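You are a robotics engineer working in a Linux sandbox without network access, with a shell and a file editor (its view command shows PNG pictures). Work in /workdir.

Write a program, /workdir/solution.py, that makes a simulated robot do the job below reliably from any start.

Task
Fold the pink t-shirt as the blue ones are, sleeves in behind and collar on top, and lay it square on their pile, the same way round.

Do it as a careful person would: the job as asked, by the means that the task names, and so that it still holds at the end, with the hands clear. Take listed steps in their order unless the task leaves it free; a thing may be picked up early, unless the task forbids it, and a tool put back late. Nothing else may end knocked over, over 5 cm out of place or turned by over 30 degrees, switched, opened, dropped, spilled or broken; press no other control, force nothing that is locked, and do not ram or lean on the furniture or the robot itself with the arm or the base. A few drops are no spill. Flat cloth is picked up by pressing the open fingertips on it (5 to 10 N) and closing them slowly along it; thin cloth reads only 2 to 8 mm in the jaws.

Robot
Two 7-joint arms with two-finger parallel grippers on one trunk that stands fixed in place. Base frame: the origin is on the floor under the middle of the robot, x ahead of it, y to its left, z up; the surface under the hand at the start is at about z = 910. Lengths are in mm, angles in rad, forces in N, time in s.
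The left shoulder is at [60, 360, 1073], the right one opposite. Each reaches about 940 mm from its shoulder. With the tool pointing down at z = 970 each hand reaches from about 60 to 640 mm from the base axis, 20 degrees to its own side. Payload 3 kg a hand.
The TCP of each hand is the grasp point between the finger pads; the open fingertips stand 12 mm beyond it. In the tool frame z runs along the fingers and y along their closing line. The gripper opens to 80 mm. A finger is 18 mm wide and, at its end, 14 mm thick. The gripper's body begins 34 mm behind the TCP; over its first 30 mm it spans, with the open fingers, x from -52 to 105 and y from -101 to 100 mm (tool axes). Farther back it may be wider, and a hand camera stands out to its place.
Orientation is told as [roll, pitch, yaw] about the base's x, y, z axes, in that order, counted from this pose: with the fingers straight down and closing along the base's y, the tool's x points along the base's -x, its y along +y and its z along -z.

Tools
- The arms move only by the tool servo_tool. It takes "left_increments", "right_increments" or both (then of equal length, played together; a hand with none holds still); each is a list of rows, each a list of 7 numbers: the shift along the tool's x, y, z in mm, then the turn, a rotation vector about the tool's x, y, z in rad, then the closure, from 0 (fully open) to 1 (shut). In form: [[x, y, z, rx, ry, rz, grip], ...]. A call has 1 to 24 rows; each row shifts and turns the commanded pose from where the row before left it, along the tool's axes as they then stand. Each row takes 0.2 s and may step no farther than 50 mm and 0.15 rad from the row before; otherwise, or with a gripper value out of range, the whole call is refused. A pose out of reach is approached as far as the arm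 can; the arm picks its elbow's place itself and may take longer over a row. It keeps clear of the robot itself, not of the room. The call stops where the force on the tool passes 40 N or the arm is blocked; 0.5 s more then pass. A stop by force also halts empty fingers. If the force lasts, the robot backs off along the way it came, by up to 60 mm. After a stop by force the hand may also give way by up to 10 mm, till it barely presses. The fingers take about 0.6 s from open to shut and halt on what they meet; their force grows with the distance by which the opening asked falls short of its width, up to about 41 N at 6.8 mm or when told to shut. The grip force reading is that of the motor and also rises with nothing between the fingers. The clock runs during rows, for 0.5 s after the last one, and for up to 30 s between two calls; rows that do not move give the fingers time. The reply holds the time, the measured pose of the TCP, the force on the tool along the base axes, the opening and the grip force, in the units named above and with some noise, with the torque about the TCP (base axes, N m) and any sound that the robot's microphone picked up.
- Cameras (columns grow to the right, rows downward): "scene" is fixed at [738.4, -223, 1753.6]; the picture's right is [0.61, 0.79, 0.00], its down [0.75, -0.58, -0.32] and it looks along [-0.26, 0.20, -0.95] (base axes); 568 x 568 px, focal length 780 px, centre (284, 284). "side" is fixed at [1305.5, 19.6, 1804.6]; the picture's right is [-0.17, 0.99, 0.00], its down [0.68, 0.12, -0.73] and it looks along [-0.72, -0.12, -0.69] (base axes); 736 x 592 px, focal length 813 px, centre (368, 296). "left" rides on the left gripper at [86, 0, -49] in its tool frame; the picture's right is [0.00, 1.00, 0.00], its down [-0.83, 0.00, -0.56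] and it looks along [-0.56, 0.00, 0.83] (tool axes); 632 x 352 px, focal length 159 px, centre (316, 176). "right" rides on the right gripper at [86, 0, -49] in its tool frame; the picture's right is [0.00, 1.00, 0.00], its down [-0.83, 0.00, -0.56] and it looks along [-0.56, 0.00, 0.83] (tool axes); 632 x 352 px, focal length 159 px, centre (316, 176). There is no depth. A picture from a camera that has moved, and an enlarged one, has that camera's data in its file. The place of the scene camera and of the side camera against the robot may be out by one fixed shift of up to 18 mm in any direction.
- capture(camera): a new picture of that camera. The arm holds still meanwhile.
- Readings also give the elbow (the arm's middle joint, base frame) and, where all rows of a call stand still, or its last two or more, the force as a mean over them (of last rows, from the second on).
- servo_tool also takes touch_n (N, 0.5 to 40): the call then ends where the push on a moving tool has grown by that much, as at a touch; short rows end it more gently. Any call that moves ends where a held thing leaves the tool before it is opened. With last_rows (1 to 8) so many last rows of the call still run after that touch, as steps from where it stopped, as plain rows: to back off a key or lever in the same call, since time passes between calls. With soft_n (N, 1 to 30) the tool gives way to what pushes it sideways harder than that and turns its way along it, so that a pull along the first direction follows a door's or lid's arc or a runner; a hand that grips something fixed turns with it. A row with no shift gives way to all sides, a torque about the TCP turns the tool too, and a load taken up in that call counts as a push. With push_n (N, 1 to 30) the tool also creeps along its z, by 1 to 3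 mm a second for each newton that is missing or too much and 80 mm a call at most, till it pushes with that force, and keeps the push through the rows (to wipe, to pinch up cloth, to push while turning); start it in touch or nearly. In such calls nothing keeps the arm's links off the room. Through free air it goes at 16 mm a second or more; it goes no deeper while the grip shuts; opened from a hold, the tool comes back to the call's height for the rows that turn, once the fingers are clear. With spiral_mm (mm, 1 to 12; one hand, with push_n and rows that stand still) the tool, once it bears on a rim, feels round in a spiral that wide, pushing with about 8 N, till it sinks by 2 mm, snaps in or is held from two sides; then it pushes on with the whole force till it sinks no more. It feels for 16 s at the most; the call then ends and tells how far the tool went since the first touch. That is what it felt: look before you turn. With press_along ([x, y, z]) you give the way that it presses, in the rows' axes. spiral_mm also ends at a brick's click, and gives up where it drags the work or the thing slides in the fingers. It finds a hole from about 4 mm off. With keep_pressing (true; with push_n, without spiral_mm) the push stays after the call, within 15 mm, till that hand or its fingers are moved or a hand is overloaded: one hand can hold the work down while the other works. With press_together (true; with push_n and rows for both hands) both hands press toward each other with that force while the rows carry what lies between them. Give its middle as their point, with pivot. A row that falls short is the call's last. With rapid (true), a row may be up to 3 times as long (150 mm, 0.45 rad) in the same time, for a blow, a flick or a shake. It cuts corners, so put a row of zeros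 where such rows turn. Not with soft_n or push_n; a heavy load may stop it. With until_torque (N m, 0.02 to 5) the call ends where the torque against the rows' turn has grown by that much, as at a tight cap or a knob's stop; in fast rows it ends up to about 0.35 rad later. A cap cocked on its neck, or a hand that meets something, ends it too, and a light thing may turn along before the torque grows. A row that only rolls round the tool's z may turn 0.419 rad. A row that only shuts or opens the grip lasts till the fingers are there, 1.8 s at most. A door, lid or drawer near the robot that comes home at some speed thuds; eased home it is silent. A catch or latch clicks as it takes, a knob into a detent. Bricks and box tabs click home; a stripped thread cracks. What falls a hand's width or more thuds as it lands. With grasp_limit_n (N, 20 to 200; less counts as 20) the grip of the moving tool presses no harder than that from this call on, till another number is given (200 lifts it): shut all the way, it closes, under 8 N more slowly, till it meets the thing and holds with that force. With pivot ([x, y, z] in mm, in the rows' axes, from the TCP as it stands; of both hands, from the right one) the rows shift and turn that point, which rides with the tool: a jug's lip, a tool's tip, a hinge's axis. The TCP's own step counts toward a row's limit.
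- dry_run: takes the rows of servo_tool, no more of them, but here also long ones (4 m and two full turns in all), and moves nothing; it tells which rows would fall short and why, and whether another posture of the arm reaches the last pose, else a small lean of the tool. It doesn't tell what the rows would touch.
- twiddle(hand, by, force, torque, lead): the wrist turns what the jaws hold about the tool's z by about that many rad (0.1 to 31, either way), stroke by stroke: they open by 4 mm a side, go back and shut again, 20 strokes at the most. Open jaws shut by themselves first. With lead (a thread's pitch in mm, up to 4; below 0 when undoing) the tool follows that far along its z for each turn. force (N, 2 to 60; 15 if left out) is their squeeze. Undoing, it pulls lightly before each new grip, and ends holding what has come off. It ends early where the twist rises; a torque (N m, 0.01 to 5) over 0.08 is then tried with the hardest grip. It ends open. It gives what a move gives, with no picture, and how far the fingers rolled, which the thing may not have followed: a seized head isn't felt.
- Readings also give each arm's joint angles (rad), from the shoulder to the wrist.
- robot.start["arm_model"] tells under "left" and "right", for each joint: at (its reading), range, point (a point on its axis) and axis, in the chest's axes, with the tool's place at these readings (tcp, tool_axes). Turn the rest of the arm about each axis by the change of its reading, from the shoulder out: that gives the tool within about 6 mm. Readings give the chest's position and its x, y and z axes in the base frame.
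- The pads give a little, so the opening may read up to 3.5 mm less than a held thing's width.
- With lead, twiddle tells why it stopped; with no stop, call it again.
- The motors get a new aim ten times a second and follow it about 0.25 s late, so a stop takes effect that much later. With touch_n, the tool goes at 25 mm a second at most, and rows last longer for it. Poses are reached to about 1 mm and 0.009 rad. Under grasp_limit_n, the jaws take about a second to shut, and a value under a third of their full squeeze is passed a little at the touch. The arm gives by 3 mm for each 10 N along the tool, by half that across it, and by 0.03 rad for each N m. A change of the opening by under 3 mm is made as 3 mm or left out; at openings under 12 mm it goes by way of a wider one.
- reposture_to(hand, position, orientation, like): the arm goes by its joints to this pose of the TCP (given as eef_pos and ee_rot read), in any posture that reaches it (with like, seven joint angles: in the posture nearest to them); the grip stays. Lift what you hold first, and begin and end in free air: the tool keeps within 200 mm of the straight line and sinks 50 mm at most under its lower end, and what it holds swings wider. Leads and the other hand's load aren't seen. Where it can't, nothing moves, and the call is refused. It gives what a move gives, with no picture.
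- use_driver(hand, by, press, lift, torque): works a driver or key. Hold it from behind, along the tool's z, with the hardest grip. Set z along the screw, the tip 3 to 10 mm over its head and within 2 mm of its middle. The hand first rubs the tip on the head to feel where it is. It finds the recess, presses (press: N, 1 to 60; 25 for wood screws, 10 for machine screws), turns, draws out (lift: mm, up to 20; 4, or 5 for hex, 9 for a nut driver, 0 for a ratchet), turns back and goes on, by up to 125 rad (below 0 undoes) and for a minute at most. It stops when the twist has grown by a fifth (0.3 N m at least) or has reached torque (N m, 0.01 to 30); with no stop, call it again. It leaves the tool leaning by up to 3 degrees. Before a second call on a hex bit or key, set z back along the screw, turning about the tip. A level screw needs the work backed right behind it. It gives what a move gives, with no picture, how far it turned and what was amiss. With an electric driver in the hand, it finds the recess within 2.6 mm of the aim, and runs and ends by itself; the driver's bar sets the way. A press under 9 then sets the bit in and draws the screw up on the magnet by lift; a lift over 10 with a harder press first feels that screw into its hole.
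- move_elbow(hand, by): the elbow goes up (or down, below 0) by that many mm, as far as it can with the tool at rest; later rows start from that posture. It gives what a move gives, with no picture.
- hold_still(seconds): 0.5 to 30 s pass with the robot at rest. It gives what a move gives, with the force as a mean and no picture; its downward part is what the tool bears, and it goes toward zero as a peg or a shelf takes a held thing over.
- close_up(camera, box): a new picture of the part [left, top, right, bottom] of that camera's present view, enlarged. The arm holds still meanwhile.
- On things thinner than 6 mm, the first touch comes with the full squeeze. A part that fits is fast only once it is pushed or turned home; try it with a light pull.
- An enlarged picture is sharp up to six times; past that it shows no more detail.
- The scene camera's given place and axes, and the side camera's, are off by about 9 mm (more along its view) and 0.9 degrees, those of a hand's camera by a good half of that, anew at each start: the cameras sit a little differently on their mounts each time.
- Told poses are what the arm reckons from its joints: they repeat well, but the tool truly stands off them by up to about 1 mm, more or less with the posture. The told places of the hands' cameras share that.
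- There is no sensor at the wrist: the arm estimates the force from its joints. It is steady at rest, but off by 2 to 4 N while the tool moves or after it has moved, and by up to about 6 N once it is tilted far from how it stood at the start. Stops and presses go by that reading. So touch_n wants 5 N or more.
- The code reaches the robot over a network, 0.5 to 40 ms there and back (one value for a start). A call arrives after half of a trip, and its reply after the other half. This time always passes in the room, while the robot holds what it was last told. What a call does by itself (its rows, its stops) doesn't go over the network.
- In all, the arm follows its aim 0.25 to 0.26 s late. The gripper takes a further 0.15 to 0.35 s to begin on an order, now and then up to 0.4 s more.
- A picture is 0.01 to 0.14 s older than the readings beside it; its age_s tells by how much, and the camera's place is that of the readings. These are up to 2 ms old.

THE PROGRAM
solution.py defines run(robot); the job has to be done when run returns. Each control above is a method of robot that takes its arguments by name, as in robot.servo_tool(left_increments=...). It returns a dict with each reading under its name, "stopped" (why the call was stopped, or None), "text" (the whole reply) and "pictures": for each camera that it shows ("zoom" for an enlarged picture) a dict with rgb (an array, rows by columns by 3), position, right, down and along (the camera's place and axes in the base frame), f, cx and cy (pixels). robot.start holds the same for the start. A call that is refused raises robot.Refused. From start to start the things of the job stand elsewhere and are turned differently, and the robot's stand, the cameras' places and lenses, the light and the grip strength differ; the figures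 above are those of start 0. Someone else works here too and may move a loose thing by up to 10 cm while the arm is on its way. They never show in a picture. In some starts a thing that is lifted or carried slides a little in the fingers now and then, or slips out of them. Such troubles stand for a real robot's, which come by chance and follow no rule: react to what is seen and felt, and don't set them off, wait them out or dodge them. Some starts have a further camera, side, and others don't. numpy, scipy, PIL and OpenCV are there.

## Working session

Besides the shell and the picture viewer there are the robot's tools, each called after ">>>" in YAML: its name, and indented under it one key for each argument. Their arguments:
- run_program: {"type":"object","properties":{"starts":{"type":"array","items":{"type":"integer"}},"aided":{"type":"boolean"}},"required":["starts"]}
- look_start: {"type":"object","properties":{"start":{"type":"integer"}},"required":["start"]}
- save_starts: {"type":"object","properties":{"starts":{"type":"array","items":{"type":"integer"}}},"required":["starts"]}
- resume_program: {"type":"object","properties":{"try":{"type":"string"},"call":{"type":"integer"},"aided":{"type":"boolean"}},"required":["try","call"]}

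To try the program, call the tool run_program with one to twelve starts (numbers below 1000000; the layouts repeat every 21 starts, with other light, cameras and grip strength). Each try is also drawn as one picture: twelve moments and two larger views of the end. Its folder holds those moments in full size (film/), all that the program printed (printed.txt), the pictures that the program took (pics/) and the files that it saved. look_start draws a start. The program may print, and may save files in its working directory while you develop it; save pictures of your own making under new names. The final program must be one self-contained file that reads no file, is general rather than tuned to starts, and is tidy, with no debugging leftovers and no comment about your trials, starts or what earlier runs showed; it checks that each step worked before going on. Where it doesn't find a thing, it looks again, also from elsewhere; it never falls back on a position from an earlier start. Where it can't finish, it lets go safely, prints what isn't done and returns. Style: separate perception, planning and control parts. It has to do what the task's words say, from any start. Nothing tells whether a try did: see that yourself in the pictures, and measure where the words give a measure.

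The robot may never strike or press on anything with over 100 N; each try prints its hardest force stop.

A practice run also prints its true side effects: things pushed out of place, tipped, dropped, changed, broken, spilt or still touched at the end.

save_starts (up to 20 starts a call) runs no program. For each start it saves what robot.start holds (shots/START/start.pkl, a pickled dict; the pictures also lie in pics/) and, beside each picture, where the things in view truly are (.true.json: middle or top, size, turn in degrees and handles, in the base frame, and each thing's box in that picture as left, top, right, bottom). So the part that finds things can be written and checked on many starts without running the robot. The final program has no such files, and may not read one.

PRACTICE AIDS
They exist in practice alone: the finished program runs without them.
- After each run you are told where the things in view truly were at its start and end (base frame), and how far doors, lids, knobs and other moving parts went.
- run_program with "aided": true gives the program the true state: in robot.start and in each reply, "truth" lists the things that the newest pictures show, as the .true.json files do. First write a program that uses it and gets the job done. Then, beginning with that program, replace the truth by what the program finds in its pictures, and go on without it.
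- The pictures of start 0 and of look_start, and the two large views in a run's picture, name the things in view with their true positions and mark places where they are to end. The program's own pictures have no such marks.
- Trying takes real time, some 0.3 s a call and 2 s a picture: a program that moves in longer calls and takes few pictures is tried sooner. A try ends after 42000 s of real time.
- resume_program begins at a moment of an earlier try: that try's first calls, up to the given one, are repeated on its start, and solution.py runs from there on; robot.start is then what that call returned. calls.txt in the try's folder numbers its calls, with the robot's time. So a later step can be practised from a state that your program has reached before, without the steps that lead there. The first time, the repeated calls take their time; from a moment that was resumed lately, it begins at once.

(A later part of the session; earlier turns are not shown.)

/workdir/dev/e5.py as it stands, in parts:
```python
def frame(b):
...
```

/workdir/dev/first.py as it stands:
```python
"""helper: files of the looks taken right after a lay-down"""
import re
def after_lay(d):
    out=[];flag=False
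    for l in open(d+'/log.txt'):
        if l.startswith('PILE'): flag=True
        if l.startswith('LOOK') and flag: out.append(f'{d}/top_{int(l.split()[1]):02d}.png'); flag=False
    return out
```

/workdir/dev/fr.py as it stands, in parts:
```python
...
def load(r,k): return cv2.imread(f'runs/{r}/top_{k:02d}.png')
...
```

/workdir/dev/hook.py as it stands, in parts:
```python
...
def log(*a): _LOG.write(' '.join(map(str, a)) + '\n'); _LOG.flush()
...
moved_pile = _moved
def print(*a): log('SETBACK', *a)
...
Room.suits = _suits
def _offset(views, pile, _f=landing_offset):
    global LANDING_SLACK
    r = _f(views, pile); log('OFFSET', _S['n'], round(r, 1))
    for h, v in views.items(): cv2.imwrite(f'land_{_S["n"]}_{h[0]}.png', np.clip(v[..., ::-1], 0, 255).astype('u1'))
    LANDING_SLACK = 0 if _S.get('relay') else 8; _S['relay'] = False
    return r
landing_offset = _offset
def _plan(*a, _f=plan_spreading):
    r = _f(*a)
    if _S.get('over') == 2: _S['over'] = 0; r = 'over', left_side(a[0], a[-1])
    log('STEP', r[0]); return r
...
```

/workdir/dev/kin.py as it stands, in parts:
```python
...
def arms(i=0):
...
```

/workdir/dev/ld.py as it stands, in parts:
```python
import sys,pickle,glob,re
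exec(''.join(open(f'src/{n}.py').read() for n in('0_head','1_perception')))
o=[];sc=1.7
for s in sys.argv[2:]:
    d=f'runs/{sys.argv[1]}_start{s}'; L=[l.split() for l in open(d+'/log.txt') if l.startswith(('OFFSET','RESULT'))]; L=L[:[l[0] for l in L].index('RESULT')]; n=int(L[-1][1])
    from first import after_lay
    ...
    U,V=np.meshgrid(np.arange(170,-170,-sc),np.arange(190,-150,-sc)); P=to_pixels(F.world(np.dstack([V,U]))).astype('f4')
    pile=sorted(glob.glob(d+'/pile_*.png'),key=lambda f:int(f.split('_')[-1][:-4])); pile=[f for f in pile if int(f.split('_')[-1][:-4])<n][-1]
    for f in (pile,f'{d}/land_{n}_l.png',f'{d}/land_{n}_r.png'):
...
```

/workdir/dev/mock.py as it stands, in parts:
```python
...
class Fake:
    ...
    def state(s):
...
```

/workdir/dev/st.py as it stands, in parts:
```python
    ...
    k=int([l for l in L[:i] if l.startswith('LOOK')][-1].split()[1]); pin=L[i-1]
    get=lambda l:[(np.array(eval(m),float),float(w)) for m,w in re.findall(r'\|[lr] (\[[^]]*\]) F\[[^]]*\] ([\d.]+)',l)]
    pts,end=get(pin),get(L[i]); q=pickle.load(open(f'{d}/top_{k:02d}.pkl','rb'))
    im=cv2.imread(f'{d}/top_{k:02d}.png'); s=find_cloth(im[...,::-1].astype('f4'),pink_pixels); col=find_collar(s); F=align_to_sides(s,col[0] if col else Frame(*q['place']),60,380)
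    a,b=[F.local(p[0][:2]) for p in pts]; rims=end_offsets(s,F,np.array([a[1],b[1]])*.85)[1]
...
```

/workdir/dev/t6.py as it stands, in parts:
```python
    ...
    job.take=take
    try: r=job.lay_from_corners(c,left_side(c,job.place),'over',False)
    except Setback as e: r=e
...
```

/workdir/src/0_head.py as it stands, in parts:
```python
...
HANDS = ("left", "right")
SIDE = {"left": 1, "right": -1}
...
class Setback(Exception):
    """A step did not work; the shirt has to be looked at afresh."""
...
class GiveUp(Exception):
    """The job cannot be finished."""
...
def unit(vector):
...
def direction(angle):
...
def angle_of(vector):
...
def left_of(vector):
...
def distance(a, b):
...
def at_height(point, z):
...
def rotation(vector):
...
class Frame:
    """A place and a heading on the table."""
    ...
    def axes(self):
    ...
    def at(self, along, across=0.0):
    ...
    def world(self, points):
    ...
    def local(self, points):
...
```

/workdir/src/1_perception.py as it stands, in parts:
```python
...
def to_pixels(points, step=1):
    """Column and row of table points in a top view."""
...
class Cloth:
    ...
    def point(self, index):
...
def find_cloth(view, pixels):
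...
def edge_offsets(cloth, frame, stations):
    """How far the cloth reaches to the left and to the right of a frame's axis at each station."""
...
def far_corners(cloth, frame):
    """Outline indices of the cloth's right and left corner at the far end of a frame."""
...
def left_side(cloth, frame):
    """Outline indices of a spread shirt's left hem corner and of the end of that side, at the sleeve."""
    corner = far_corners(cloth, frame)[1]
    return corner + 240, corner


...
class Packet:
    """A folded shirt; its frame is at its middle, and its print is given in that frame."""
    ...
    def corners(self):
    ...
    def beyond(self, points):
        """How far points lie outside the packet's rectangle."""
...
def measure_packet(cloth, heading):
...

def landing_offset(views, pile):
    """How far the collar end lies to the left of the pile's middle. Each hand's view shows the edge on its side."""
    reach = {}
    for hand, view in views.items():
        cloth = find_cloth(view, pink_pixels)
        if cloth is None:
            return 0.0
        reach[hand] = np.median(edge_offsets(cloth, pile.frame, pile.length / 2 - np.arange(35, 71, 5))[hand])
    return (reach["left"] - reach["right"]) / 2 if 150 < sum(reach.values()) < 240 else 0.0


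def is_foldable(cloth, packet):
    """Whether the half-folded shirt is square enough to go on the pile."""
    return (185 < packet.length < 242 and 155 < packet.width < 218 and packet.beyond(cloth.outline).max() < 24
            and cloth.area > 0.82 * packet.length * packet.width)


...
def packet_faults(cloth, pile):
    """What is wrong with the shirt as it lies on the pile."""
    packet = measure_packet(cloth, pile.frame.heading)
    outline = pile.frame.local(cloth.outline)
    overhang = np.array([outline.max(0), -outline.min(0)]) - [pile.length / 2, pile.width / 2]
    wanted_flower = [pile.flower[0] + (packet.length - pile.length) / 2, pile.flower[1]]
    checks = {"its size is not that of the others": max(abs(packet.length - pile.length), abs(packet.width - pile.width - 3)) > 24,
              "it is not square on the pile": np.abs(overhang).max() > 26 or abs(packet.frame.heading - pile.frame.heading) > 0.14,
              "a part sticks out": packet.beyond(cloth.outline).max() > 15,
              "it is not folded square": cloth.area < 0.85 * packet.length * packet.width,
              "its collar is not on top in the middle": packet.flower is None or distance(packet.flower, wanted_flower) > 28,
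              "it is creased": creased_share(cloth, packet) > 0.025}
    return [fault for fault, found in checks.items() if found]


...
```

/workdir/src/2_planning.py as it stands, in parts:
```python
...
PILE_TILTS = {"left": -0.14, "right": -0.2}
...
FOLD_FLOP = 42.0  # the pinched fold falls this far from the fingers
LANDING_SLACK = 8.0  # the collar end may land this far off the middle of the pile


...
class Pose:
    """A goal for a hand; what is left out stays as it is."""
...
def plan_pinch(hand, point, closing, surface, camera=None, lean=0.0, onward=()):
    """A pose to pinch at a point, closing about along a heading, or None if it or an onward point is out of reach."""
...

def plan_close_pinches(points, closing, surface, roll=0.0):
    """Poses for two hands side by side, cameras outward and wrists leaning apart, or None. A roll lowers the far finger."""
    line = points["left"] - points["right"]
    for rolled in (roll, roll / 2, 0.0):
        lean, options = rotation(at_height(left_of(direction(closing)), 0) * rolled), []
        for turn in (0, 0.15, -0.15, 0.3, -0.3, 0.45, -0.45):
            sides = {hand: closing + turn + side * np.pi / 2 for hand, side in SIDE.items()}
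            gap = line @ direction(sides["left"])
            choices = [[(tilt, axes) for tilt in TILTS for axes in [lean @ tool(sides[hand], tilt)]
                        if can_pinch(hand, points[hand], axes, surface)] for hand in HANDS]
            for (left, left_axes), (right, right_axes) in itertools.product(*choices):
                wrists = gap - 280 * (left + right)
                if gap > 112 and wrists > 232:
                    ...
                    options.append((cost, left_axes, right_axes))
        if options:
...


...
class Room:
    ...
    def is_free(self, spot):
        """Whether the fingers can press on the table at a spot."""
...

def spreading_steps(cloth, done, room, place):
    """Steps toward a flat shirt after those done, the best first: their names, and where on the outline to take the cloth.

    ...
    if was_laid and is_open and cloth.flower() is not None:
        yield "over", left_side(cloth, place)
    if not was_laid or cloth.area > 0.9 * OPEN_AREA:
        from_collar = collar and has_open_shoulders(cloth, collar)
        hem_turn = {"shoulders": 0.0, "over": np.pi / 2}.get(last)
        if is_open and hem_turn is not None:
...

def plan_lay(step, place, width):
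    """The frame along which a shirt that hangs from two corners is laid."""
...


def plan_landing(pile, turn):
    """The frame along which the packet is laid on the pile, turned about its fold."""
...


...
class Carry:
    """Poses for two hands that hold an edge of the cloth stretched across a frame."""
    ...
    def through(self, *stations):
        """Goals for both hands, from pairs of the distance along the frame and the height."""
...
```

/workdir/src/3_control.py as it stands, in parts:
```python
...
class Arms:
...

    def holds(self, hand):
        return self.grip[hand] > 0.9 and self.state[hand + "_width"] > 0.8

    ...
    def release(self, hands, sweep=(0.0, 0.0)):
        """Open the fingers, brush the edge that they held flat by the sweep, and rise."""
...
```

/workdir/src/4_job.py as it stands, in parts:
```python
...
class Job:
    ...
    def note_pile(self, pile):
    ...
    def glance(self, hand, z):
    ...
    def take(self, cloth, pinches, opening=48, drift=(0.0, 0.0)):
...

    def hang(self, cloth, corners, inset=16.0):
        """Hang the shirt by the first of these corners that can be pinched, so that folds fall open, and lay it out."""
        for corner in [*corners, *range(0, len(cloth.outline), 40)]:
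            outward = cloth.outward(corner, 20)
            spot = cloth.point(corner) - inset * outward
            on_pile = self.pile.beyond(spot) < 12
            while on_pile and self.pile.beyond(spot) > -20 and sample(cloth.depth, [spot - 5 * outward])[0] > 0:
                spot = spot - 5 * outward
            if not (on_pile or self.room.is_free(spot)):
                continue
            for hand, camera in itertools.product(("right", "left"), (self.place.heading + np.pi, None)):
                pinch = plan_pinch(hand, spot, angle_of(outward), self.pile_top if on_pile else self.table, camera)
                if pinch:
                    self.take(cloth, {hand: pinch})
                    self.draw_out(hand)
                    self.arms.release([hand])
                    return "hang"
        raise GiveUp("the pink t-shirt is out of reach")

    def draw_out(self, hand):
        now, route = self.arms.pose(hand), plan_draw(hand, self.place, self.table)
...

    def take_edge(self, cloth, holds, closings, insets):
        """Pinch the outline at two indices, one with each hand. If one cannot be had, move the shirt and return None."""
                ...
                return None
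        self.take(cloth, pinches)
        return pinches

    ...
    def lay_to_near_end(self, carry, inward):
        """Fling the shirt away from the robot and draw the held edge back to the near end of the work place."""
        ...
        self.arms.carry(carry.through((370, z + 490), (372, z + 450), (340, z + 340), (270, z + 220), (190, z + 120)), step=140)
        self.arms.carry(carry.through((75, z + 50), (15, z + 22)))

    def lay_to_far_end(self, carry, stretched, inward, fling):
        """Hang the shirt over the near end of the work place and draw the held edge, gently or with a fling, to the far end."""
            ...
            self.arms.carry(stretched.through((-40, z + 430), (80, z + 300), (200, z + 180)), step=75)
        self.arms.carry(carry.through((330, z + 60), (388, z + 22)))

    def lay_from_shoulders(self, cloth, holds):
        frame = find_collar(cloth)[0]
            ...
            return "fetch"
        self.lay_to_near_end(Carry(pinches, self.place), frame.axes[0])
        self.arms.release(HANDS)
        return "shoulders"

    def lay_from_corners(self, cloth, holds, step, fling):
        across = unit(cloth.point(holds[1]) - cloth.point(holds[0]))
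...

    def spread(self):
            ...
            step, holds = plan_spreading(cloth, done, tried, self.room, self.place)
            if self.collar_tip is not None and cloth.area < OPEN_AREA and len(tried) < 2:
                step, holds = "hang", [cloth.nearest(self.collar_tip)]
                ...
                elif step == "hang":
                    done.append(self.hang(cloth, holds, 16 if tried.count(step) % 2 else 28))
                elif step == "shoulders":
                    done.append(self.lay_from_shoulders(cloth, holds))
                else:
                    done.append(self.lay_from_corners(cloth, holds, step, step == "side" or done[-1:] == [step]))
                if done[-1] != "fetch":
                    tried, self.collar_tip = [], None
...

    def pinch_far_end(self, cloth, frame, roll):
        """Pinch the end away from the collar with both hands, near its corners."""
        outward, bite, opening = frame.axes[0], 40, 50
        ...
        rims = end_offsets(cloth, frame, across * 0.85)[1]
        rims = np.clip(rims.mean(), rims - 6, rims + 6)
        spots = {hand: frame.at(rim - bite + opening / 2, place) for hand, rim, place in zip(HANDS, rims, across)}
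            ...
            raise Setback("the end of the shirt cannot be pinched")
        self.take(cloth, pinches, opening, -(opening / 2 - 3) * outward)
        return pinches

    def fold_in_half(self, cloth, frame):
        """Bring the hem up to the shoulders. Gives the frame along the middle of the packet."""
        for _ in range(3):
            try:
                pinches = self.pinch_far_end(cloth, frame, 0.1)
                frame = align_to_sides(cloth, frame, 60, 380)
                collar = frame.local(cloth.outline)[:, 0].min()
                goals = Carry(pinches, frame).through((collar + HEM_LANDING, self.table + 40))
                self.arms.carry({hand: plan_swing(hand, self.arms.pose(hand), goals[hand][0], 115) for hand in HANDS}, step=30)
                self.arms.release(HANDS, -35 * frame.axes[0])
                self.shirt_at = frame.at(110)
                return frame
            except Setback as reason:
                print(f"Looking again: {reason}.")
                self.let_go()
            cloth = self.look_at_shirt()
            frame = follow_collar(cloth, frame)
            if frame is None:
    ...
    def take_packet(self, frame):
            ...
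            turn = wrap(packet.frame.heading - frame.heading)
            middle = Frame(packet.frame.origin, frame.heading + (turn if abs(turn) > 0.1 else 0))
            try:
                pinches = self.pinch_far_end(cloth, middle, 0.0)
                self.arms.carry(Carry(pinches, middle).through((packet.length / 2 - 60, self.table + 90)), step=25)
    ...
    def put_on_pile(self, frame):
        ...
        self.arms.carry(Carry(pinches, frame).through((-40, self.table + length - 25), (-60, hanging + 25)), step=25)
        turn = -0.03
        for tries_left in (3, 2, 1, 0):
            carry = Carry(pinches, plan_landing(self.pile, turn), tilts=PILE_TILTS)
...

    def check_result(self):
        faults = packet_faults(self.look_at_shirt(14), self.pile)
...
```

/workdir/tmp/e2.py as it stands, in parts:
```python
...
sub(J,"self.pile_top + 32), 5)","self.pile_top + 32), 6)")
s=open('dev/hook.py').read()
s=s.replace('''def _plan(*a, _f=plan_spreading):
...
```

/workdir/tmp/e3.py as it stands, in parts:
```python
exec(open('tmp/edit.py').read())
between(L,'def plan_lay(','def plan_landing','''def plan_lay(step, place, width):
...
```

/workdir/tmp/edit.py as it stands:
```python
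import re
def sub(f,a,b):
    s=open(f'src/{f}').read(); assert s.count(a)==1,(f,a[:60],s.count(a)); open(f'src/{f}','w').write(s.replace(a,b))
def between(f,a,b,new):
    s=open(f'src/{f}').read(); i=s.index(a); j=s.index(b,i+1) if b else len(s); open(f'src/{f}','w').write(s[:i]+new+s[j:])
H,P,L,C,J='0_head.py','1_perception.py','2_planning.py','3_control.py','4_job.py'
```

View /workdir/tmp/a.png

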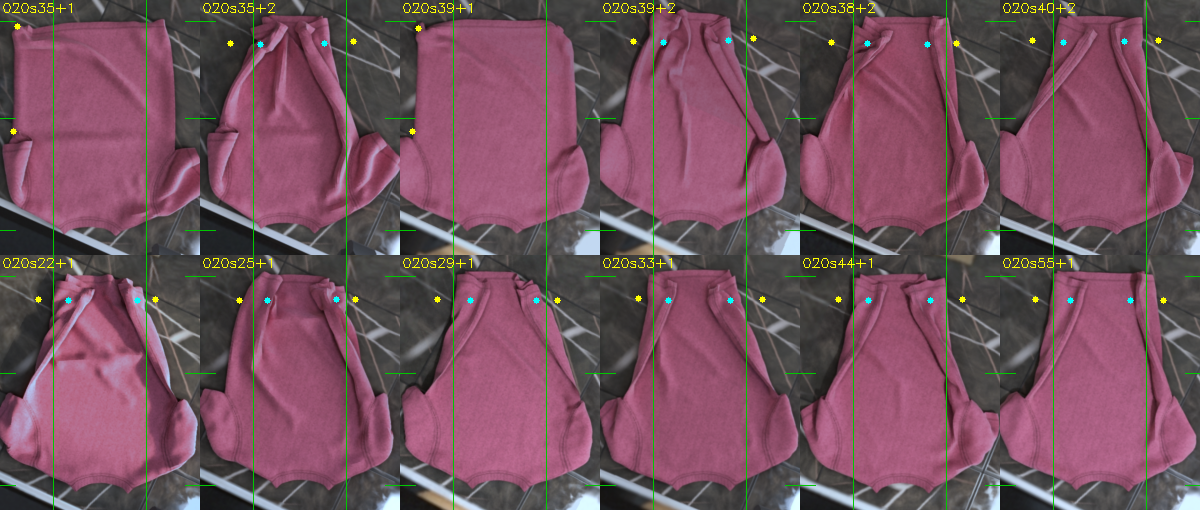

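```bash
cd /workdir && cat > dev/pp.py <<'EOF'
import sys,pickle,glob,re
exec(''.join(open(f'src/{n}.py').read() for n in('0_head','1_perception')))
o=[];sc=1.8
for s in sys.argv[2:]:
    d=f'runs/{sys.argv[1]}_start{s}'; L=open(d+'/log.txt').read().split('\n'); i=next(i for i,l in enumerate(L) if l.startswith('RESULT')); c=0
    for j in range(i,len(L)):
        if L[j].startswith('LOOK'): k=int(L[j].split()[1])
        if 'take/pinch' in L[j] and 'take/pinch' not in L[j+1]:
            p=pickle.load(open(f'{d}/top_{k:02d}.pkl','rb')); F=Frame(*p['pile'][:2]); b=[t for t in p['truth'] if 'blue' in t['name']][0]
            pts=[(np.array(eval(m),float),float(w)) for m,w in re.findall(r'\|[lr] (\[[^]]*\]) F\[[^]]*\] ([\d.]+)',L[j])]; q,w=min(pts,key=lambda x:x[0][2])
            if q[2]<950 or c>3: break
            c+=1; print(s,k,F.local(q[:2]).round(),q[2],w,'pile off',F.local(b['centre'][:2]).round(),L[j+1][:50])
            U,V=np.meshgrid(np.arange(140,-140,-sc),np.arange(160,-150,-sc)); P=to_pixels(F.world(np.dstack([V,U]))).astype('f4'); im=cv2.remap(cv2.imread(f'{d}/top_{k:02d}.png'),P[...,0],P[...,1],1)
            v=F.local(q[:2]); cv2.circle(im,(int((140-v[1])/sc),int((160-v[0])/sc)),3,(0,255,255),-1); cv2.putText(im,f'{s}/{k} w{w}',(2,12),0,.45,(0,255,255)); o.append(im)
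cols=8;o+=[o[0]*0]*(-len(o)%cols); cv2.imwrite('tmp/a.png',np.vstack([np.hstack(o[k:k+cols]) for k in range(0,len(o),cols)]))
EOF
python3 dev/pp.py 020 22 25 33 44 51 42 55 39
```

```text
22 10 [ 90. -59.] 966.0 5.9 pile off [-7. -2.] 158[hang/draw_out] t=228.9 w=3763  |l [430, 340, 1
25 11 [ 89. -42.] 969.0 5.9 pile off [-1. -0.] 171[hang/draw_out] t=259.4 w=4402  |l [430, 340, 1
33 11 [ 79. -52.] 966.0 5.7 pile off [ 1. -1.] 163[hang/draw_out] t=250.6 w=4206  |l [430, 341, 1
44 10 [ 93. -44.] 967.0 1.9 pile off [-8. -1.] 160[hang/draw_out] t=231.2 w=3867  |l [430, 340, 1
51 10 [ 94. -39.] 967.0 0.0 pile off [-5. -0.] SETBACK Looking again: the fingers closed on nothi
51 11 [ 90. -38.] 968.0 1.9 pile off [ 2. -4.] 163[hang/draw_out] t=249.0 w=4374  |l [431, 340, 1
42 12 [ 91. -60.] 969.0 0.0 pile off [-2. -4.] SETBACK Looking again: the fingers closed on nothi
42 13 [ 89. -58.] 970.0 0.0 pile off [-2. -4.] SETBACK Looking again: the fingers closed on nothi
42 14 [ 89. -59.] 969.0 1.8 pile off [-2. -7.] 221[hang/draw_out] t=336.9 w=5550  |l [430, 340, 1
55 12 [ 89. -50.] 969.0 0.0 pile off [-5. -1.] SETBACK Looking again: the fingers closed on nothi
55 13 [ 88. -53.] 969.0 0.0 pile off [-7. -1.] SETBACK Looking again: the fingers closed on nothi
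55 14 [-84.  67.] 972.0 7.4 pile off [-9. -2.] 192[hang/draw_out] t=300.4 w=5019  |l [430, 340, 1
39 11 [ 88. -40.] 969.0 0.0 pile off [-4.  1.] SETBACK Looking again: the fingers closed on nothi
39 12 [ 88. -39.] 969.0 0.0 pile off [ 2. -3.] SETBACK Looking again: the fingers closed on nothi
39 13 [ 90. -41.] 970.0 0.0 pile off [ 4. -5.] SETBACK Looking again: the fingers closed on nothi
39 14 [ 90. -43.] 970.0 0.0 pile off [ 7. -9.] SETBACK Looking again: the fingers closed on nothi
```

View /workdir/tmp/a.png

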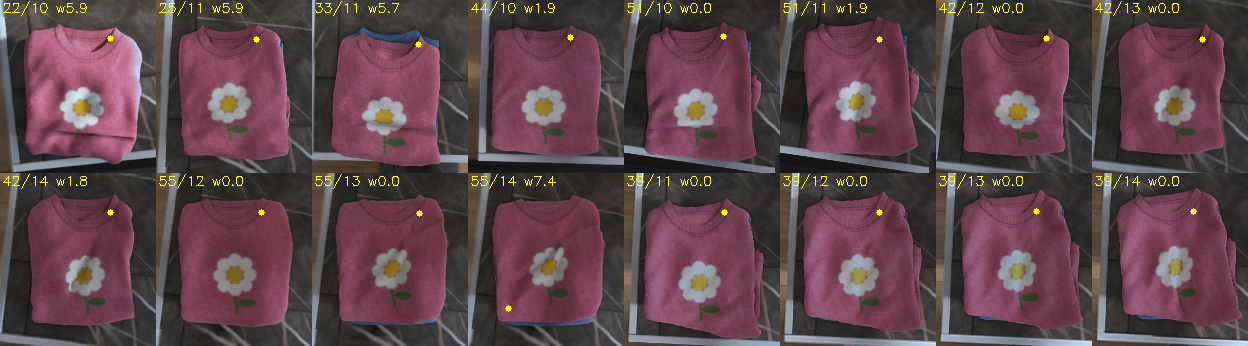

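```bash
cd /workdir && cat > dev/hg.py <<'EOF'
import sys,pickle,glob,re
from first import after_lay
exec(''.join(open(f'src/{n}.py').read() for n in('0_head','1_perception')))
R=[]
for d in sorted(glob.glob('runs/019_start*')+glob.glob('runs/020_start*')):
    fs=after_lay(d)
    if not fs: continue
    p=pickle.load(open(fs[0][:-4]+'.pkl','rb')); P=Packet(Frame(*p['pile'][:2]),*p['pile'][2:4])
    f=sorted(glob.glob(d+'/pile_*.png'),key=lambda f:int(f.split('_')[-1][:-4]))[0]
    c=find_cloth(cv2.imread(f)[...,::-1].astype('f4'),pink_pixels); loc=P.frame.local(c.outline)
    e=edge_offsets(c,P.frame,np.arange(60,220,4.))['right']; st=np.arange(60,220,4.)
    r=measure_packet(find_cloth(cv2.imread(fs[0])[...,::-1].astype('f4'),pink_pixels),P.frame.heading)
    off=[float(l.split()[2]) for l in open(d+'/log.txt') if l.startswith('OFFSET')]
    col=off[0] if off else P.frame.local(r.frame.at(60))[1]
    R.append((e[st>=118].max(),e[st<105].max(),col,r.width)); print(d[5:],np.round(R[-1],1))
R=np.array(R); R[~np.isfinite(R)]=50; print(np.corrcoef(R.T).round(2))
EOF
python3 dev/hg.py
```

```text
019_start21 [ 72.   73.   -9.6 185. ]
019_start23 [ 49.   47.   16.2 186. ]
019_start24 [ 49.   55.    1.8 195.5]
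019_start26 [ 70.   56.   -4.  188.5]
019_start27 [ 69.   65.    5.1 187.5]
019_start30 [ 49.   54.   18.5 179.5]
019_start31 [ 63.   57.   -7.9 180. ]
019_start36 [ 64.   70.    9.9 196.5]
019_start37 [ 59.   52.   -2.5 184. ]
020_start22 [ 64.   72.    4.8 195.5]
020_start25 [ 58.   62.    9.5 187. ]
020_start33 [ 49.   49.   -0.2 183.5]
020_start38 [ 31.   53.   19.5 201. ]
020_start39 [ 34.   29.   14.5 203. ]
020_start40 [ 67.   50.    3.  183.5]
020_start42 [ 56.   67.   -2.2 176.5]
020_start44 [ 66.   67.    2.8 187.5]
020_start51 [ 64.   64.    1.5 188. ]
020_start55 [ 56.   65.    0.5 193.5]
[[ 1.    0.67 -0.67 -0.44]
 [ 0.67  1.   -0.4  -0.2 ]
 [-0.67 -0.4   1.    0.43]
 [-0.44 -0.2   0.43  1.  ]]
```

```bash
cd /workdir && cp -r src src_020 && cat > tmp/e4.py <<'EOF'
exec(open('tmp/edit.py').read())
between(P,'def landing_offset','def is_foldable','''def hanging_offset(views, frame):
    """How far the lower end of the hanging packet is to the left of a frame. Each hand's view shows the edge on its side."""
    reach = {}
    for hand, view in views.items():
        cloth = find_cloth(view, pink_pixels)
        reach[hand] = 0.0 if cloth is None else (SIDE[hand] * frame.local(cloth.outline)[:, 1]).max()
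    return (reach["left"] - reach["right"]) / 2 if 140 < sum(reach.values()) < 240 else 0.0


''')
sub(P,'185 < packet.length < 242','185 < packet.length < 236')
sub(P,'max(abs(packet.length - pile.length), abs(packet.width - pile.width - 3)) > 24','max(abs(packet.length - pile.length - 4), abs(packet.width - pile.width - 5)) > 24')
sub(L,'LANDING_SLACK = 8.0  # the collar end may land this far off the middle of the pile\n','LANDING_TURN, LANDING_GAIN = -0.03, 0.8  # the packet is aimed against its usual skew and against the one seen\n')
between(J,'        turn = -0.03\n','    def check_result','''        for _ in range(3):
            carry = Carry(pinches, plan_landing(self.pile, LANDING_TURN), tilts=PILE_TILTS)
            self.arms.carry(carry.through((length / 2 + 15, hanging + 20)), step=30)
            moved = moved_pile(self.glance("right", self.pile_top - 8), self.pile)
            if moved is None:
                break
            self.note_pile(moved)
        offset = hanging_offset({hand: self.glance(hand, self.pile_top + 70) for hand in HANDS}, carry.frame)
        carry = Carry(pinches, plan_landing(self.pile, LANDING_TURN - LANDING_GAIN * offset / length), tilts=PILE_TILTS)
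        self.shirt_at, self.collar_tip = self.pile.frame.origin, self.pile.frame.at(length / 2 + 25, -50)
        self.arms.carry(carry.through((length / 2 + 15, hanging + 20), (length / 2 + 3, hanging),
                                      (FOLD_FLOP - length / 2, self.pile_top + 32)), step=20)
        self.arms.release(HANDS, -30 * self.pile.frame.axes[0])

''')
sub(J,'''    def pinch_far_end(self, cloth, frame, roll):
        """Pinch the end away from the collar with both hands, near its corners."""''','''    def pinch_far_end(self, cloth, frame, roll=0.0, levelling=0.0):
        """Pinch the end away from the collar with both hands, near its corners. One bite may deepen to level the hands."""''')
sub(J,'rims = np.clip(rims.mean(), rims - 6, rims + 6)','rims = np.maximum(rims.min(), rims - levelling)')
sub(J,'''-(opening / 2 - 3) * outward)
        return pinches''','''-(opening / 2 - 3) * outward)
        if not all(self.arms.holds(hand, 2.4) for hand in HANDS):
            raise Setback("the fingers hold only the top layer")
        return pinches''')
sub(C,'''    def holds(self, hand):
        return self.grip[hand] > 0.9 and self.state[hand + "_width"] > 0.8''','''    def holds(self, hand, thickness=0.8):
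        return self.grip[hand] > 0.9 and self.state[hand + "_width"] > thickness''')
sub(J,'self.pinch_far_end(cloth, frame, 0.1)','self.pinch_far_end(cloth, frame, roll=0.1)')
sub(J,'self.pinch_far_end(cloth, middle, 0.0)','self.pinch_far_end(cloth, middle, levelling=8.0)')
sub(J,'(turn if abs(turn) > 0.1 else 0)','(turn if abs(turn) > 0.1 else turn / 2)')
# hang
between(J,'    def hang(self','    def draw_out','''    def hang(self, cloth, corners, inset=16.0):
        """Hang the shirt by the first of these corners that can be pinched, so that folds fall open, and lay it out."""
        for corner in [*corners, *range(0, len(cloth.outline), 40)]:
            outward = cloth.outward(corner, 20)
            spot = cloth.point(corner) - inset * outward
            on_pile = self.pile.beyond(spot) < 12
            if not (on_pile or self.room.is_free(spot)):
                continue
            for hand, camera in itertools.product(("right", "left"), (self.place.heading + np.pi, None)):
                pinch = plan_pinch(hand, spot, angle_of(outward), self.pile_top if on_pile else self.table, camera)
                if pinch:
                    self.take(cloth, {hand: Pose(pinch.position, scooping(outward, 0.12) @ pinch.axes)}, 48, -21 * outward)
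                    self.draw_out(hand)
                    self.arms.release([hand])
                    return "hang"
        raise GiveUp("the pink t-shirt is out of reach")

''')
sub(L,'''def plan_close_pinches(points, closing, surface, roll=0.0):
    """Poses for two hands side by side, cameras outward and wrists leaning apart, or None. A roll lowers the far finger."""''','''def scooping(outward, roll):
    """The turn that lowers the outer finger at an edge of the cloth."""
    return rotation(at_height(left_of(outward), 0) * roll)


def plan_close_pinches(points, closing, surface, roll=0.0):
    """Poses for two hands side by side, cameras outward and wrists leaning apart, or None."""''')
sub(L,'rotation(at_height(left_of(direction(closing)), 0) * rolled), []','scooping(direction(closing), rolled), []')
sub(J,'self.hang(cloth, holds, 16 if tried.count(step) % 2 else 28)','self.hang(cloth, holds, 16 if tried.count(step) % 2 else 26)')
# over
sub(J,'def take_edge(self, cloth, holds, closings, insets):','def take_edge(self, cloth, holds, closings, insets, drift=(0.0, 0.0)):')
sub(J,'''        self.take(cloth, pinches)
        return pinches''','''        self.take(cloth, pinches, 48, drift)
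        return pinches''')
between(J,'    def lay_from_corners','    def spread','''    def lay_crosswise(self, cloth, holds):
        across = unit(cloth.point(holds[1]) - cloth.point(holds[0]))
        inward = left_of(across)
        pinches = self.take_edge(cloth, holds, [angle_of(inward)] * 2, [14 * inward + 25 * across, 14 * inward], 21 * inward)
        if pinches is None:
            return "fetch"
        self.lay_to_near_end(Carry(pinches, Frame(self.place.at(30), self.place.heading)), inward)
        return "crosswise"

    def lay_from_corners(self, cloth, holds, step, fling):
        across = unit(cloth.point(holds[1]) - cloth.point(holds[0]))
        inward = left_of(across)
        insets = [14 * inward + 14 * across, 14 * inward - 14 * across]
        pinches = self.take_edge(cloth, holds, [angle_of(inset) for inset in insets], insets)
        if pinches is None:
            return "fetch"
        width = distance(*(pinch.position for pinch in pinches.values()))
        frame = Frame(self.place.at(0, -max(0.0, width / 2 - 160)), self.place.heading)
        self.lay_to_far_end(Carry(pinches, frame, width), Carry(pinches, frame, width + 10), inward, fling)
        return step

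''')
sub(J,'''        self.lay_to_near_end(Carry(pinches, self.place), frame.axes[0])
        self.arms.release(HANDS)
''','''        self.lay_to_near_end(Carry(pinches, self.place), frame.axes[0])
''')
sub(J,'''        self.arms.carry(carry.through((75, z + 50), (15, z + 22)))
''','''        self.arms.carry(carry.through((75, z + 50), (15, z + 22)))
        self.arms.release(HANDS)
''')
sub(J,'''        self.arms.carry(carry.through((330, z + 60), (388, z + 22)))
''','''        self.arms.carry(carry.through((330, z + 60), (388, z + 22)))
        self.arms.release(HANDS)
''')
sub(J,'''                    done.append(self.lay_from_shoulders(cloth, holds))
''','''                    done.append(self.lay_from_shoulders(cloth, holds))
                elif step == "crosswise":
                    done.append(self.lay_crosswise(cloth, holds))
''')
sub(J,'len(tried) < 2','len(tried) < 3')
between(L,'def plan_lay(','def plan_landing','')
sub(L,'yield "over"','yield "crosswise"'); sub(L,'"over": np.pi / 2','"crosswise": np.pi / 2')
sub(P,'''    """Outline indices of a spread shirt's left hem corner and of the end of that side, at the sleeve."""
    corner = far_corners(cloth, frame)[1]
    return corner + 240, corner''','''    """Outline indices of a spread shirt's left hem corner and of a place on that side just short of the sleeve."""
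    corner = far_corners(cloth, frame)[1]
    return corner + 5, corner + 235''')
s=open('dev/hook.py').read(); i=s.index('def _offset'); j=s.index('def _plan')
s=s[:i]+'''def _offset(views, frame, _f=hanging_offset):
    r = _f(views, frame); log('OFFSET', _S['n'], round(r, 1))
    for h, v in views.items(): cv2.imwrite(f'land_{_S["n"]}_{h[0]}.png', np.clip(v[..., ::-1], 0, 255).astype('u1'))
    return r
hanging_offset = _offset
'''+s[j:].replace("'over', left_side","'crosswise', left_side")
open('dev/hook.py','w').write(s)
EOF
python3 tmp/e4.py && grep -n "def far_corners" -A5 src/1_perception.py && python3 - <<'EOF'
exec(''.join(open(f'/workdir/src/{n}.py').read() for n in('0_head','1_perception')))
import pickle
d='/workdir/runs/020_start38'; c=find_cloth(cv2.imread(d+'/top_04.png')[...,::-1].astype('f4'),pink_pixels); F=Frame(*pickle.load(open(d+'/top_04.pkl','rb'))['place'])
print([F.local(c.point(i)).round() for i in far_corners(c,F)],[F.local(c.point(i)).round() for i in left_side(c,F)])
EOF
```

```text
384:def far_corners(cloth, frame):
385-    """Outline indices of the cloth's right and left corner at the far end of a frame."""
386-    local = frame.local(cloth.outline)
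387-    return int((local @ [1, -0.8]).argmax()), int((local @ [1, 0.8]).argmax())
388-
389-
[array([ 409., -145.]), array([409., 148.])] [array([405., 150.]), array([177., 160.])]
```

```bash
cd /workdir && sed -i "s/job.lay_from_corners(c,left_side(c,job.place),'over',False)/job.lay_crosswise(c,left_side(c,job.place))/" dev/t6.py && python3 - <<'EOF'
v=open('/workdir/dev/var.py').read(); i=v.index("    V = {")
v=v[:i]+'''    V = {k: dict(redo=True) for k in (3, 5, 6, 7, 10, 11, 15, 16, 0)}
    V.update({14: dict(over=1), 17: dict(over=1), 18: dict(over=1)})
    _S.update(V.get(k, {}), cap=6600)
    log('VARIANT', k, V.get(k))
'''
open('/workdir/dev/var.py','w').write(v)
EOF
./build.sh var && python3 dev/mock.py 019_start27 1,2,3,4,5,6,7,8 "" && python3 dev/t6.py | sed 's/np.float64//g' && python3 dev/t5.py | sed 's/np.float64//g; s/array//g' | cut -c1-140
```

```text
 rows 485 out of reach [('right', (np.int64(750), np.int64(-150), np.int64(1000)), 705)]
_start1 crosswise [('l', [644, 59], (0.34)), ('r', [453, -8], (-2.8))] []
start12 crosswise [('l', [677, 56], (0.34)), ('r', [485, -11], (-2.8))] []
start13 crosswise [('l', [633, -54], (0.39)), ('r', [446, -131], (-2.75))] []
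start14 crosswise [('l', [627, 93], (0.39)), ('r', [440, 15], (-2.75))] []
start15 crosswise [('l', [642, 73], (0.4)), ('r', [455, -6], (-2.74))] []
start16 crosswise [('l', [681, 42], (0.36)), ('r', [490, -29], (-2.79))] []
start17 crosswise [('l', [633, 107], (0.38)), ('r', [444, 31], (-2.76))] []
start18 crosswise [('l', [721, 41], (0.34)), ('r', [528, -26], (-2.8))] [('left', (700, 0, 1000), 710)]
start19 crosswise [('l', [649, 64], (0.37)), ('r', [459, -9], (-2.77))] []
_start4 crosswise [('l', [629, -50], (0.43)), ('r', [445, -135], (-2.71))] []
_start7 crosswise [('l', [675, 30], (0.39)), ('r', [487, -47], (-2.75))] []
_start8 crosswise [('l', [672, -18], (0.39)), ('r', [487, -93], (-2.75))] []
_start1 True [('right', ([ 99., -47.]), (-1.65), ([-0.12,  0.01, -0.99]))] []
start12 True [('right', ([105., -50.]), (-1.44), ([-0.12, -0.02, -0.99]))] []
start13 True [('right', ([ 94., -37.]), (-1.5), ([-0.12, -0.01, -0.99]))] []
start14 True [('right', ([ 97., -38.]), (-1.75), ([-0.12,  0.02, -0.99]))] []
start15 True [('right', ([ 96., -40.]), (-1.77), ([-0.12,  0.02, -0.99]))] []
start16 True [('right', ([ 95., -32.]), (-2.04), ([-0.05,  0.16, -0.99]))] [('right', (550, 250, 1000), 706)]
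start17 True [('right', ([ 83., -56.]), (-1.79), ([-0.12,  0.03, -0.99]))] []
start18 True [('right', ([ 92., -50.]), (-1.6), ([-0.12,  0.  , -0.99]))] [('right', (600, 150, 950), 710), ('right', (600, 150, 950), 716),
start19 True [('right', ([ 98., -51.]), (-1.59), ([-0.12,  0.  , -0.99]))] []
_start4 True [('right', ([ 96., -44.]), (-1.57), ([-0.12, -0.  , -0.99]))] []
_start7 True [('right', ([ 93., -45.]), (-1.52), ([-0.12, -0.01, -0.99]))] []
_start8 True [('right', ([ 84., -54.]), (-1.63), ([-0.12,  0.01, -0.99]))] []
```

>>> run_program:
  starts: [45,47,48,49,52,53,57,58,63,56,59,60]
  aided: true

```text
start 45: the program ran to its end; ended at 423 s after 275 calls; force stops 0; side effects: none; picture: runs/021_start45/film.png
truly, at the start (base frame, mm): pink t-shirt middle [691.0, -59.0, 944.0], its own corners (two of the hem, then the upper outer ends) [[628.0, -65.0, 912.0], [683.0, -54.0, 911.0], [737.0, -150.0, 911.0], [640.0, 7.0, 911.0]], the middle of its top edge [782.0, -66.0, 911.0], 20% lying open; folded blue t-shirt middle [461.0, 197.0, 941.0], turned -88.0 degrees; folded blue t-shirt middle [471.0, 202.0, 920.0], turned -91.0 degrees
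truly, at the end (base frame, mm): pink t-shirt middle [597.0, -125.0, 917.0], its own corners (two of the hem, then the upper outer ends) [[713.0, 59.0, 915.0], [817.0, -177.0, 922.0], [574.0, -367.0, 918.0], [420.0, 34.0, 916.0]], the middle of its top edge [421.0, -206.0, 918.0], 78% lying open; folded blue t-shirt middle [397.0, 230.0, 941.0], turned -103.0 degrees; folded blue t-shirt middle [407.0, 229.0, 920.0], turned -106.0 degrees

start 47: the program ran to its end; ended at 365 s after 227 calls; force stops 0; side effects: none; picture: runs/021_start47/film.png
truly, at the start (base frame, mm): pink t-shirt middle [676.0, -55.0, 944.0], its own corners (two of the hem, then the upper outer ends) [[613.0, -61.0, 912.0], [668.0, -50.0, 911.0], [722.0, -146.0, 911.0], [625.0, 11.0, 911.0]], the middle of its top edge [767.0, -62.0, 911.0], 21% lying open; folded blue t-shirt middle [435.0, 192.0, 941.0], turned -87.0 degrees; folded blue t-shirt middle [446.0, 198.0, 920.0], turned -89.0 degrees
truly, at the end (base frame, mm): pink t-shirt middle [506.0, -115.0, 917.0], its own corners (two of the hem, then the upper outer ends) [[742.0, -165.0, 935.0], [600.0, 44.0, 931.0], [409.0, -51.0, 911.0], [487.0, -344.0, 917.0]], the middle of its top edge [337.0, -142.0, 912.0], 69% lying open; folded blue t-shirt middle [421.0, 196.0, 941.0], turned -88.0 degrees; folded blue t-shirt middle [432.0, 201.0, 920.0], turned -91.0 degrees

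start 48: the program ran to its end; ended at 389 s after 244 calls; force stops 0; side effects: none; picture: runs/021_start48/film.png
truly, at the start (base frame, mm): pink t-shirt middle [613.0, -85.0, 944.0], its own corners (two of the hem, then the upper outer ends) [[551.0, -74.0, 912.0], [607.0, -78.0, 911.0], [633.0, -184.0, 911.0], [582.0, -7.0, 911.0]], the middle of its top edge [699.0, -116.0, 911.0], 20% lying open; folded blue t-shirt middle [480.0, 157.0, 941.0], turned -88.0 degrees; folded blue t-shirt middle [490.0, 162.0, 920.0], turned -91.0 degrees
truly, at the end (base frame, mm): pink t-shirt middle [535.0, -192.0, 919.0], its own corners (two of the hem, then the upper outer ends) [[718.0, -69.0, 923.0], [725.0, -116.0, 925.0], [439.0, -229.0, 925.0], [457.0, -263.0, 927.0]], the middle of its top edge [356.0, -271.0, 912.0], 52% lying open; folded blue t-shirt middle [445.0, 171.0, 941.0], turned -94.0 degrees; folded blue t-shirt middle [456.0, 170.0, 920.0], turned -97.0 degrees

start 49: the program ran to its end; ended at 379 s after 233 calls; force stops 0; side effects: none; picture: runs/021_start49/film.png
truly, at the start (base frame, mm): pink t-shirt middle [701.0, -110.0, 944.0], its own corners (two of the hem, then the upper outer ends) [[638.0, -120.0, 912.0], [693.0, -106.0, 911.0], [752.0, -197.0, 911.0], [645.0, -47.0, 911.0]], the middle of its top edge [792.0, -111.0, 911.0], 20% lying open; folded blue t-shirt middle [471.0, 148.0, 941.0], turned -85.0 degrees; folded blue t-shirt middle [483.0, 156.0, 920.0], turned -87.0 degrees
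truly, at the end (base frame, mm): pink t-shirt middle [550.0, -221.0, 928.0], its own corners (two of the hem, then the upper outer ends) [[608.0, -221.0, 938.0], [639.0, -373.0, 919.0], [503.0, -241.0, 911.0], [537.0, -71.0, 917.0]], the middle of its top edge [426.0, -124.0, 912.0], 37% lying open; folded blue t-shirt middle [441.0, 157.0, 941.0], turned -88.0 degrees; folded blue t-shirt middle [451.0, 161.0, 920.0], turned -91.0 degrees

start 52: the program ran to its end; ended at 383 s after 261 calls; force stops 2, the hardest at 47 N; side effects: none; picture: runs/021_start52/film.png
truly, at the start (base frame, mm): pink t-shirt middle [571.0, 45.0, 944.0], its own corners (two of the hem, then the upper outer ends) [[508.0, 38.0, 912.0], [563.0, 50.0, 911.0], [618.0, -45.0, 911.0], [519.0, 110.0, 911.0]], the middle of its top edge [662.0, 40.0, 911.0], 20% lying open; folded blue t-shirt middle [457.0, 301.0, 941.0], turned -93.0 degrees; folded blue t-shirt middle [467.0, 302.0, 920.0], turned -95.0 degrees
truly, at the end (base frame, mm): pink t-shirt middle [531.0, -47.0, 918.0], its own corners (two of the hem, then the upper outer ends) [[578.0, -235.0, 912.0], [774.0, -114.0, 921.0], [604.0, 176.0, 919.0], [312.0, -84.0, 917.0]], the middle of its top edge [402.0, 28.0, 912.0], 75% lying open; folded blue t-shirt middle [412.0, 324.0, 941.0], turned -107.0 degrees; folded blue t-shirt middle [422.0, 326.0, 920.0], turned -110.0 degrees

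start 53: the program ran to its end; ended at 408 s after 282 calls; force stops 2, the hardest at 56 N; side effects: none; picture: runs/021_start53/film.png
truly, at the start (base frame, mm): pink t-shirt middle [667.0, 33.0, 944.0], its own corners (two of the hem, then the upper outer ends) [[607.0, 56.0, 912.0], [662.0, 41.0, 911.0], [667.0, -68.0, 911.0], [650.0, 116.0, 911.0]], the middle of its top edge [745.0, -13.0, 911.0], 20% lying open; folded blue t-shirt middle [407.0, 303.0, 941.0], turned -89.0 degrees; folded blue t-shirt middle [417.0, 307.0, 920.0], turned -91.0 degrees
truly, at the end (base frame, mm): pink t-shirt middle [585.0, -240.0, 937.0], its own corners (two of the hem, then the upper outer ends) [[577.0, -260.0, 916.0], [638.0, -165.0, 911.0], [600.0, -110.0, 913.0], [563.0, -256.0, 918.0]], the middle of its top edge [495.0, -176.0, 919.0], 22% lying open; folded blue t-shirt middle [391.0, 317.0, 941.0], turned -89.0 degrees; folded blue t-shirt middle [401.0, 320.0, 920.0], turned -92.0 degrees

start 57: the program ran to its end; ended at 376 s after 242 calls; force stops 0; side effects: none; picture: runs/021_start57/film.png
truly, at the start (base frame, mm): pink t-shirt middle [668.0, -75.0, 944.0], its own corners (two of the hem, then the upper outer ends) [[605.0, -84.0, 912.0], [660.0, -70.0, 911.0], [718.0, -163.0, 911.0], [614.0, -11.0, 911.0]], the middle of its top edge [759.0, -78.0, 911.0], 20% lying open; folded blue t-shirt middle [454.0, 205.0, 941.0], turned -85.0 degrees; folded blue t-shirt middle [466.0, 212.0, 920.0], turned -88.0 degrees
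truly, at the end (base frame, mm): pink t-shirt middle [659.0, -158.0, 917.0], its own corners (two of the hem, then the upper outer ends) [[637.0, 108.0, 919.0], [457.0, -89.0, 912.0], [625.0, -375.0, 913.0], [592.0, -160.0, 911.0]], the middle of its top edge [792.0, -292.0, 912.0], 60% lying open; folded blue t-shirt middle [418.0, 212.0, 941.0], turned -86.0 degrees; folded blue t-shirt middle [431.0, 218.0, 920.0], turned -89.0 degrees

start 58: the program ran to its end; ended at 371 s after 227 calls; force stops 0; side effects: none; picture: runs/021_start58/film.png
truly, at the start (base frame, mm): pink t-shirt middle [662.0, 26.0, 944.0], its own corners (two of the hem, then the upper outer ends) [[600.0, 14.0, 912.0], [654.0, 30.0, 911.0], [716.0, -60.0, 911.0], [605.0, 87.0, 911.0]], the middle of its top edge [753.0, 28.0, 911.0], 20% lying open; folded blue t-shirt middle [464.0, 306.0, 941.0], turned -91.0 degrees; folded blue t-shirt middle [474.0, 308.0, 920.0], turned -93.0 degrees
truly, at the end (base frame, mm): pink t-shirt middle [638.0, -147.0, 917.0], its own corners (two of the hem, then the upper outer ends) [[427.0, 2.0, 912.0], [704.0, 71.0, 925.0], [713.0, -236.0, 915.0], [508.0, -280.0, 911.0]], the middle of its top edge [747.0, -290.0, 912.0], 72% lying open; folded blue t-shirt middle [432.0, 308.0, 941.0], turned -93.0 degrees; folded blue t-shirt middle [442.0, 308.0, 920.0], turned -96.0 degrees

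start 63: the program ran to its end; ended at 404 s after 268 calls; force stops 0; side effects: none; picture: runs/021_start63/film.png
truly, at the start (base frame, mm): pink t-shirt middle [701.0, -168.0, 944.0], its own corners (two of the hem, then the upper outer ends) [[637.0, -171.0, 912.0], [693.0, -163.0, 911.0], [741.0, -261.0, 911.0], [653.0, -99.0, 911.0]], the middle of its top edge [791.0, -180.0, 911.0], 20% lying open; folded blue t-shirt middle [497.0, 97.0, 941.0], turned -83.0 degrees; folded blue t-shirt middle [509.0, 106.0, 920.0], turned -86.0 degrees
truly, at the end (base frame, mm): pink t-shirt middle [523.0, -244.0, 914.0], its own corners (two of the hem, then the upper outer ends) [[792.0, -279.0, 915.0], [646.0, -7.0, 919.0], [332.0, -78.0, 918.0], [528.0, -413.0, 934.0]], the middle of its top edge [357.0, -329.0, 912.0], 91% lying open; folded blue t-shirt middle [455.0, 109.0, 941.0], turned -90.0 degrees; folded blue t-shirt middle [465.0, 111.0, 920.0], turned -93.0 degrees

start 56: the program ran to its end; ended at 392 s after 245 calls; force stops 0; side effects: none; picture: runs/021_start56/film.png
truly, at the start (base frame, mm): pink t-shirt middle [678.0, -72.0, 944.0], its own corners (two of the hem, then the upper outer ends) [[614.0, -74.0, 912.0], [670.0, -66.0, 911.0], [717.0, -165.0, 911.0], [630.0, -3.0, 911.0]], the middle of its top edge [768.0, -84.0, 911.0], 20% lying open; folded blue t-shirt middle [419.0, 215.0, 941.0], turned -89.0 degrees; folded blue t-shirt middle [429.0, 219.0, 920.0], turned -91.0 degrees
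truly, at the end (base frame, mm): pink t-shirt middle [542.0, -117.0, 916.0], its own corners (two of the hem, then the upper outer ends) [[634.0, 86.0, 936.0], [745.0, -160.0, 919.0], [500.0, -341.0, 917.0], [360.0, -2.0, 912.0]], the middle of its top edge [360.0, -199.0, 912.0], 80% lying open; folded blue t-shirt middle [419.0, 215.0, 941.0], turned -89.0 degrees; folded blue t-shirt middle [429.0, 219.0, 920.0], turned -91.0 degrees

start 59: the program ran to its end; ended at 385 s after 249 calls; force stops 0; side effects: none; picture: runs/021_start59/film.png
truly, at the start (base frame, mm): pink t-shirt middle [610.0, -28.0, 944.0], its own corners (two of the hem, then the upper outer ends) [[550.0, -50.0, 912.0], [601.0, -25.0, 911.0], [676.0, -104.0, 911.0], [543.0, 23.0, 911.0]], the middle of its top edge [699.0, -12.0, 911.0], 20% lying open; folded blue t-shirt middle [458.0, 254.0, 941.0], turned -92.0 degrees; folded blue t-shirt middle [468.0, 255.0, 920.0], turned -95.0 degrees
truly, at the end (base frame, mm): pink t-shirt middle [434.0, -126.0, 923.0], its own corners (two of the hem, then the upper outer ends) [[359.0, -209.0, 923.0], [326.0, -134.0, 920.0], [388.0, -90.0, 919.0], [429.0, -122.0, 927.0]], the middle of its top edge [342.0, -179.0, 912.0], 27% lying open; folded blue t-shirt middle [458.0, 254.0, 941.0], turned -92.0 degrees; folded blue t-shirt middle [468.0, 255.0, 920.0], turned -95.0 degrees

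start 60: the program ran to its end; ended at 412 s after 261 calls; force stops 0; side effects: none; picture: runs/021_start60/film.png
truly, at the start (base frame, mm): pink t-shirt middle [717.0, -72.0, 944.0], its own corners (two of the hem, then the upper outer ends) [[655.0, -60.0, 912.0], [711.0, -65.0, 911.0], [736.0, -171.0, 911.0], [686.0, 6.0, 911.0]], the middle of its top edge [802.0, -103.0, 911.0], 20% lying open; folded blue t-shirt middle [536.0, 206.0, 941.0], turned -87.0 degrees; folded blue t-shirt middle [547.0, 212.0, 920.0], turned -90.0 degrees
truly, at the end (base frame, mm): pink t-shirt middle [519.0, 204.0, 966.0], its own corners (two of the hem, then the upper outer ends) [[595.0, 253.0, 958.0], [573.0, 131.0, 969.0], [555.0, 162.0, 966.0], [561.0, 169.0, 977.0]], the middle of its top edge [643.0, 207.0, 953.0], 29% lying open; folded blue t-shirt middle [533.0, 206.0, 941.0], turned -87.0 degrees; folded blue t-shirt middle [544.0, 211.0, 920.0], turned -90.0 degrees
```

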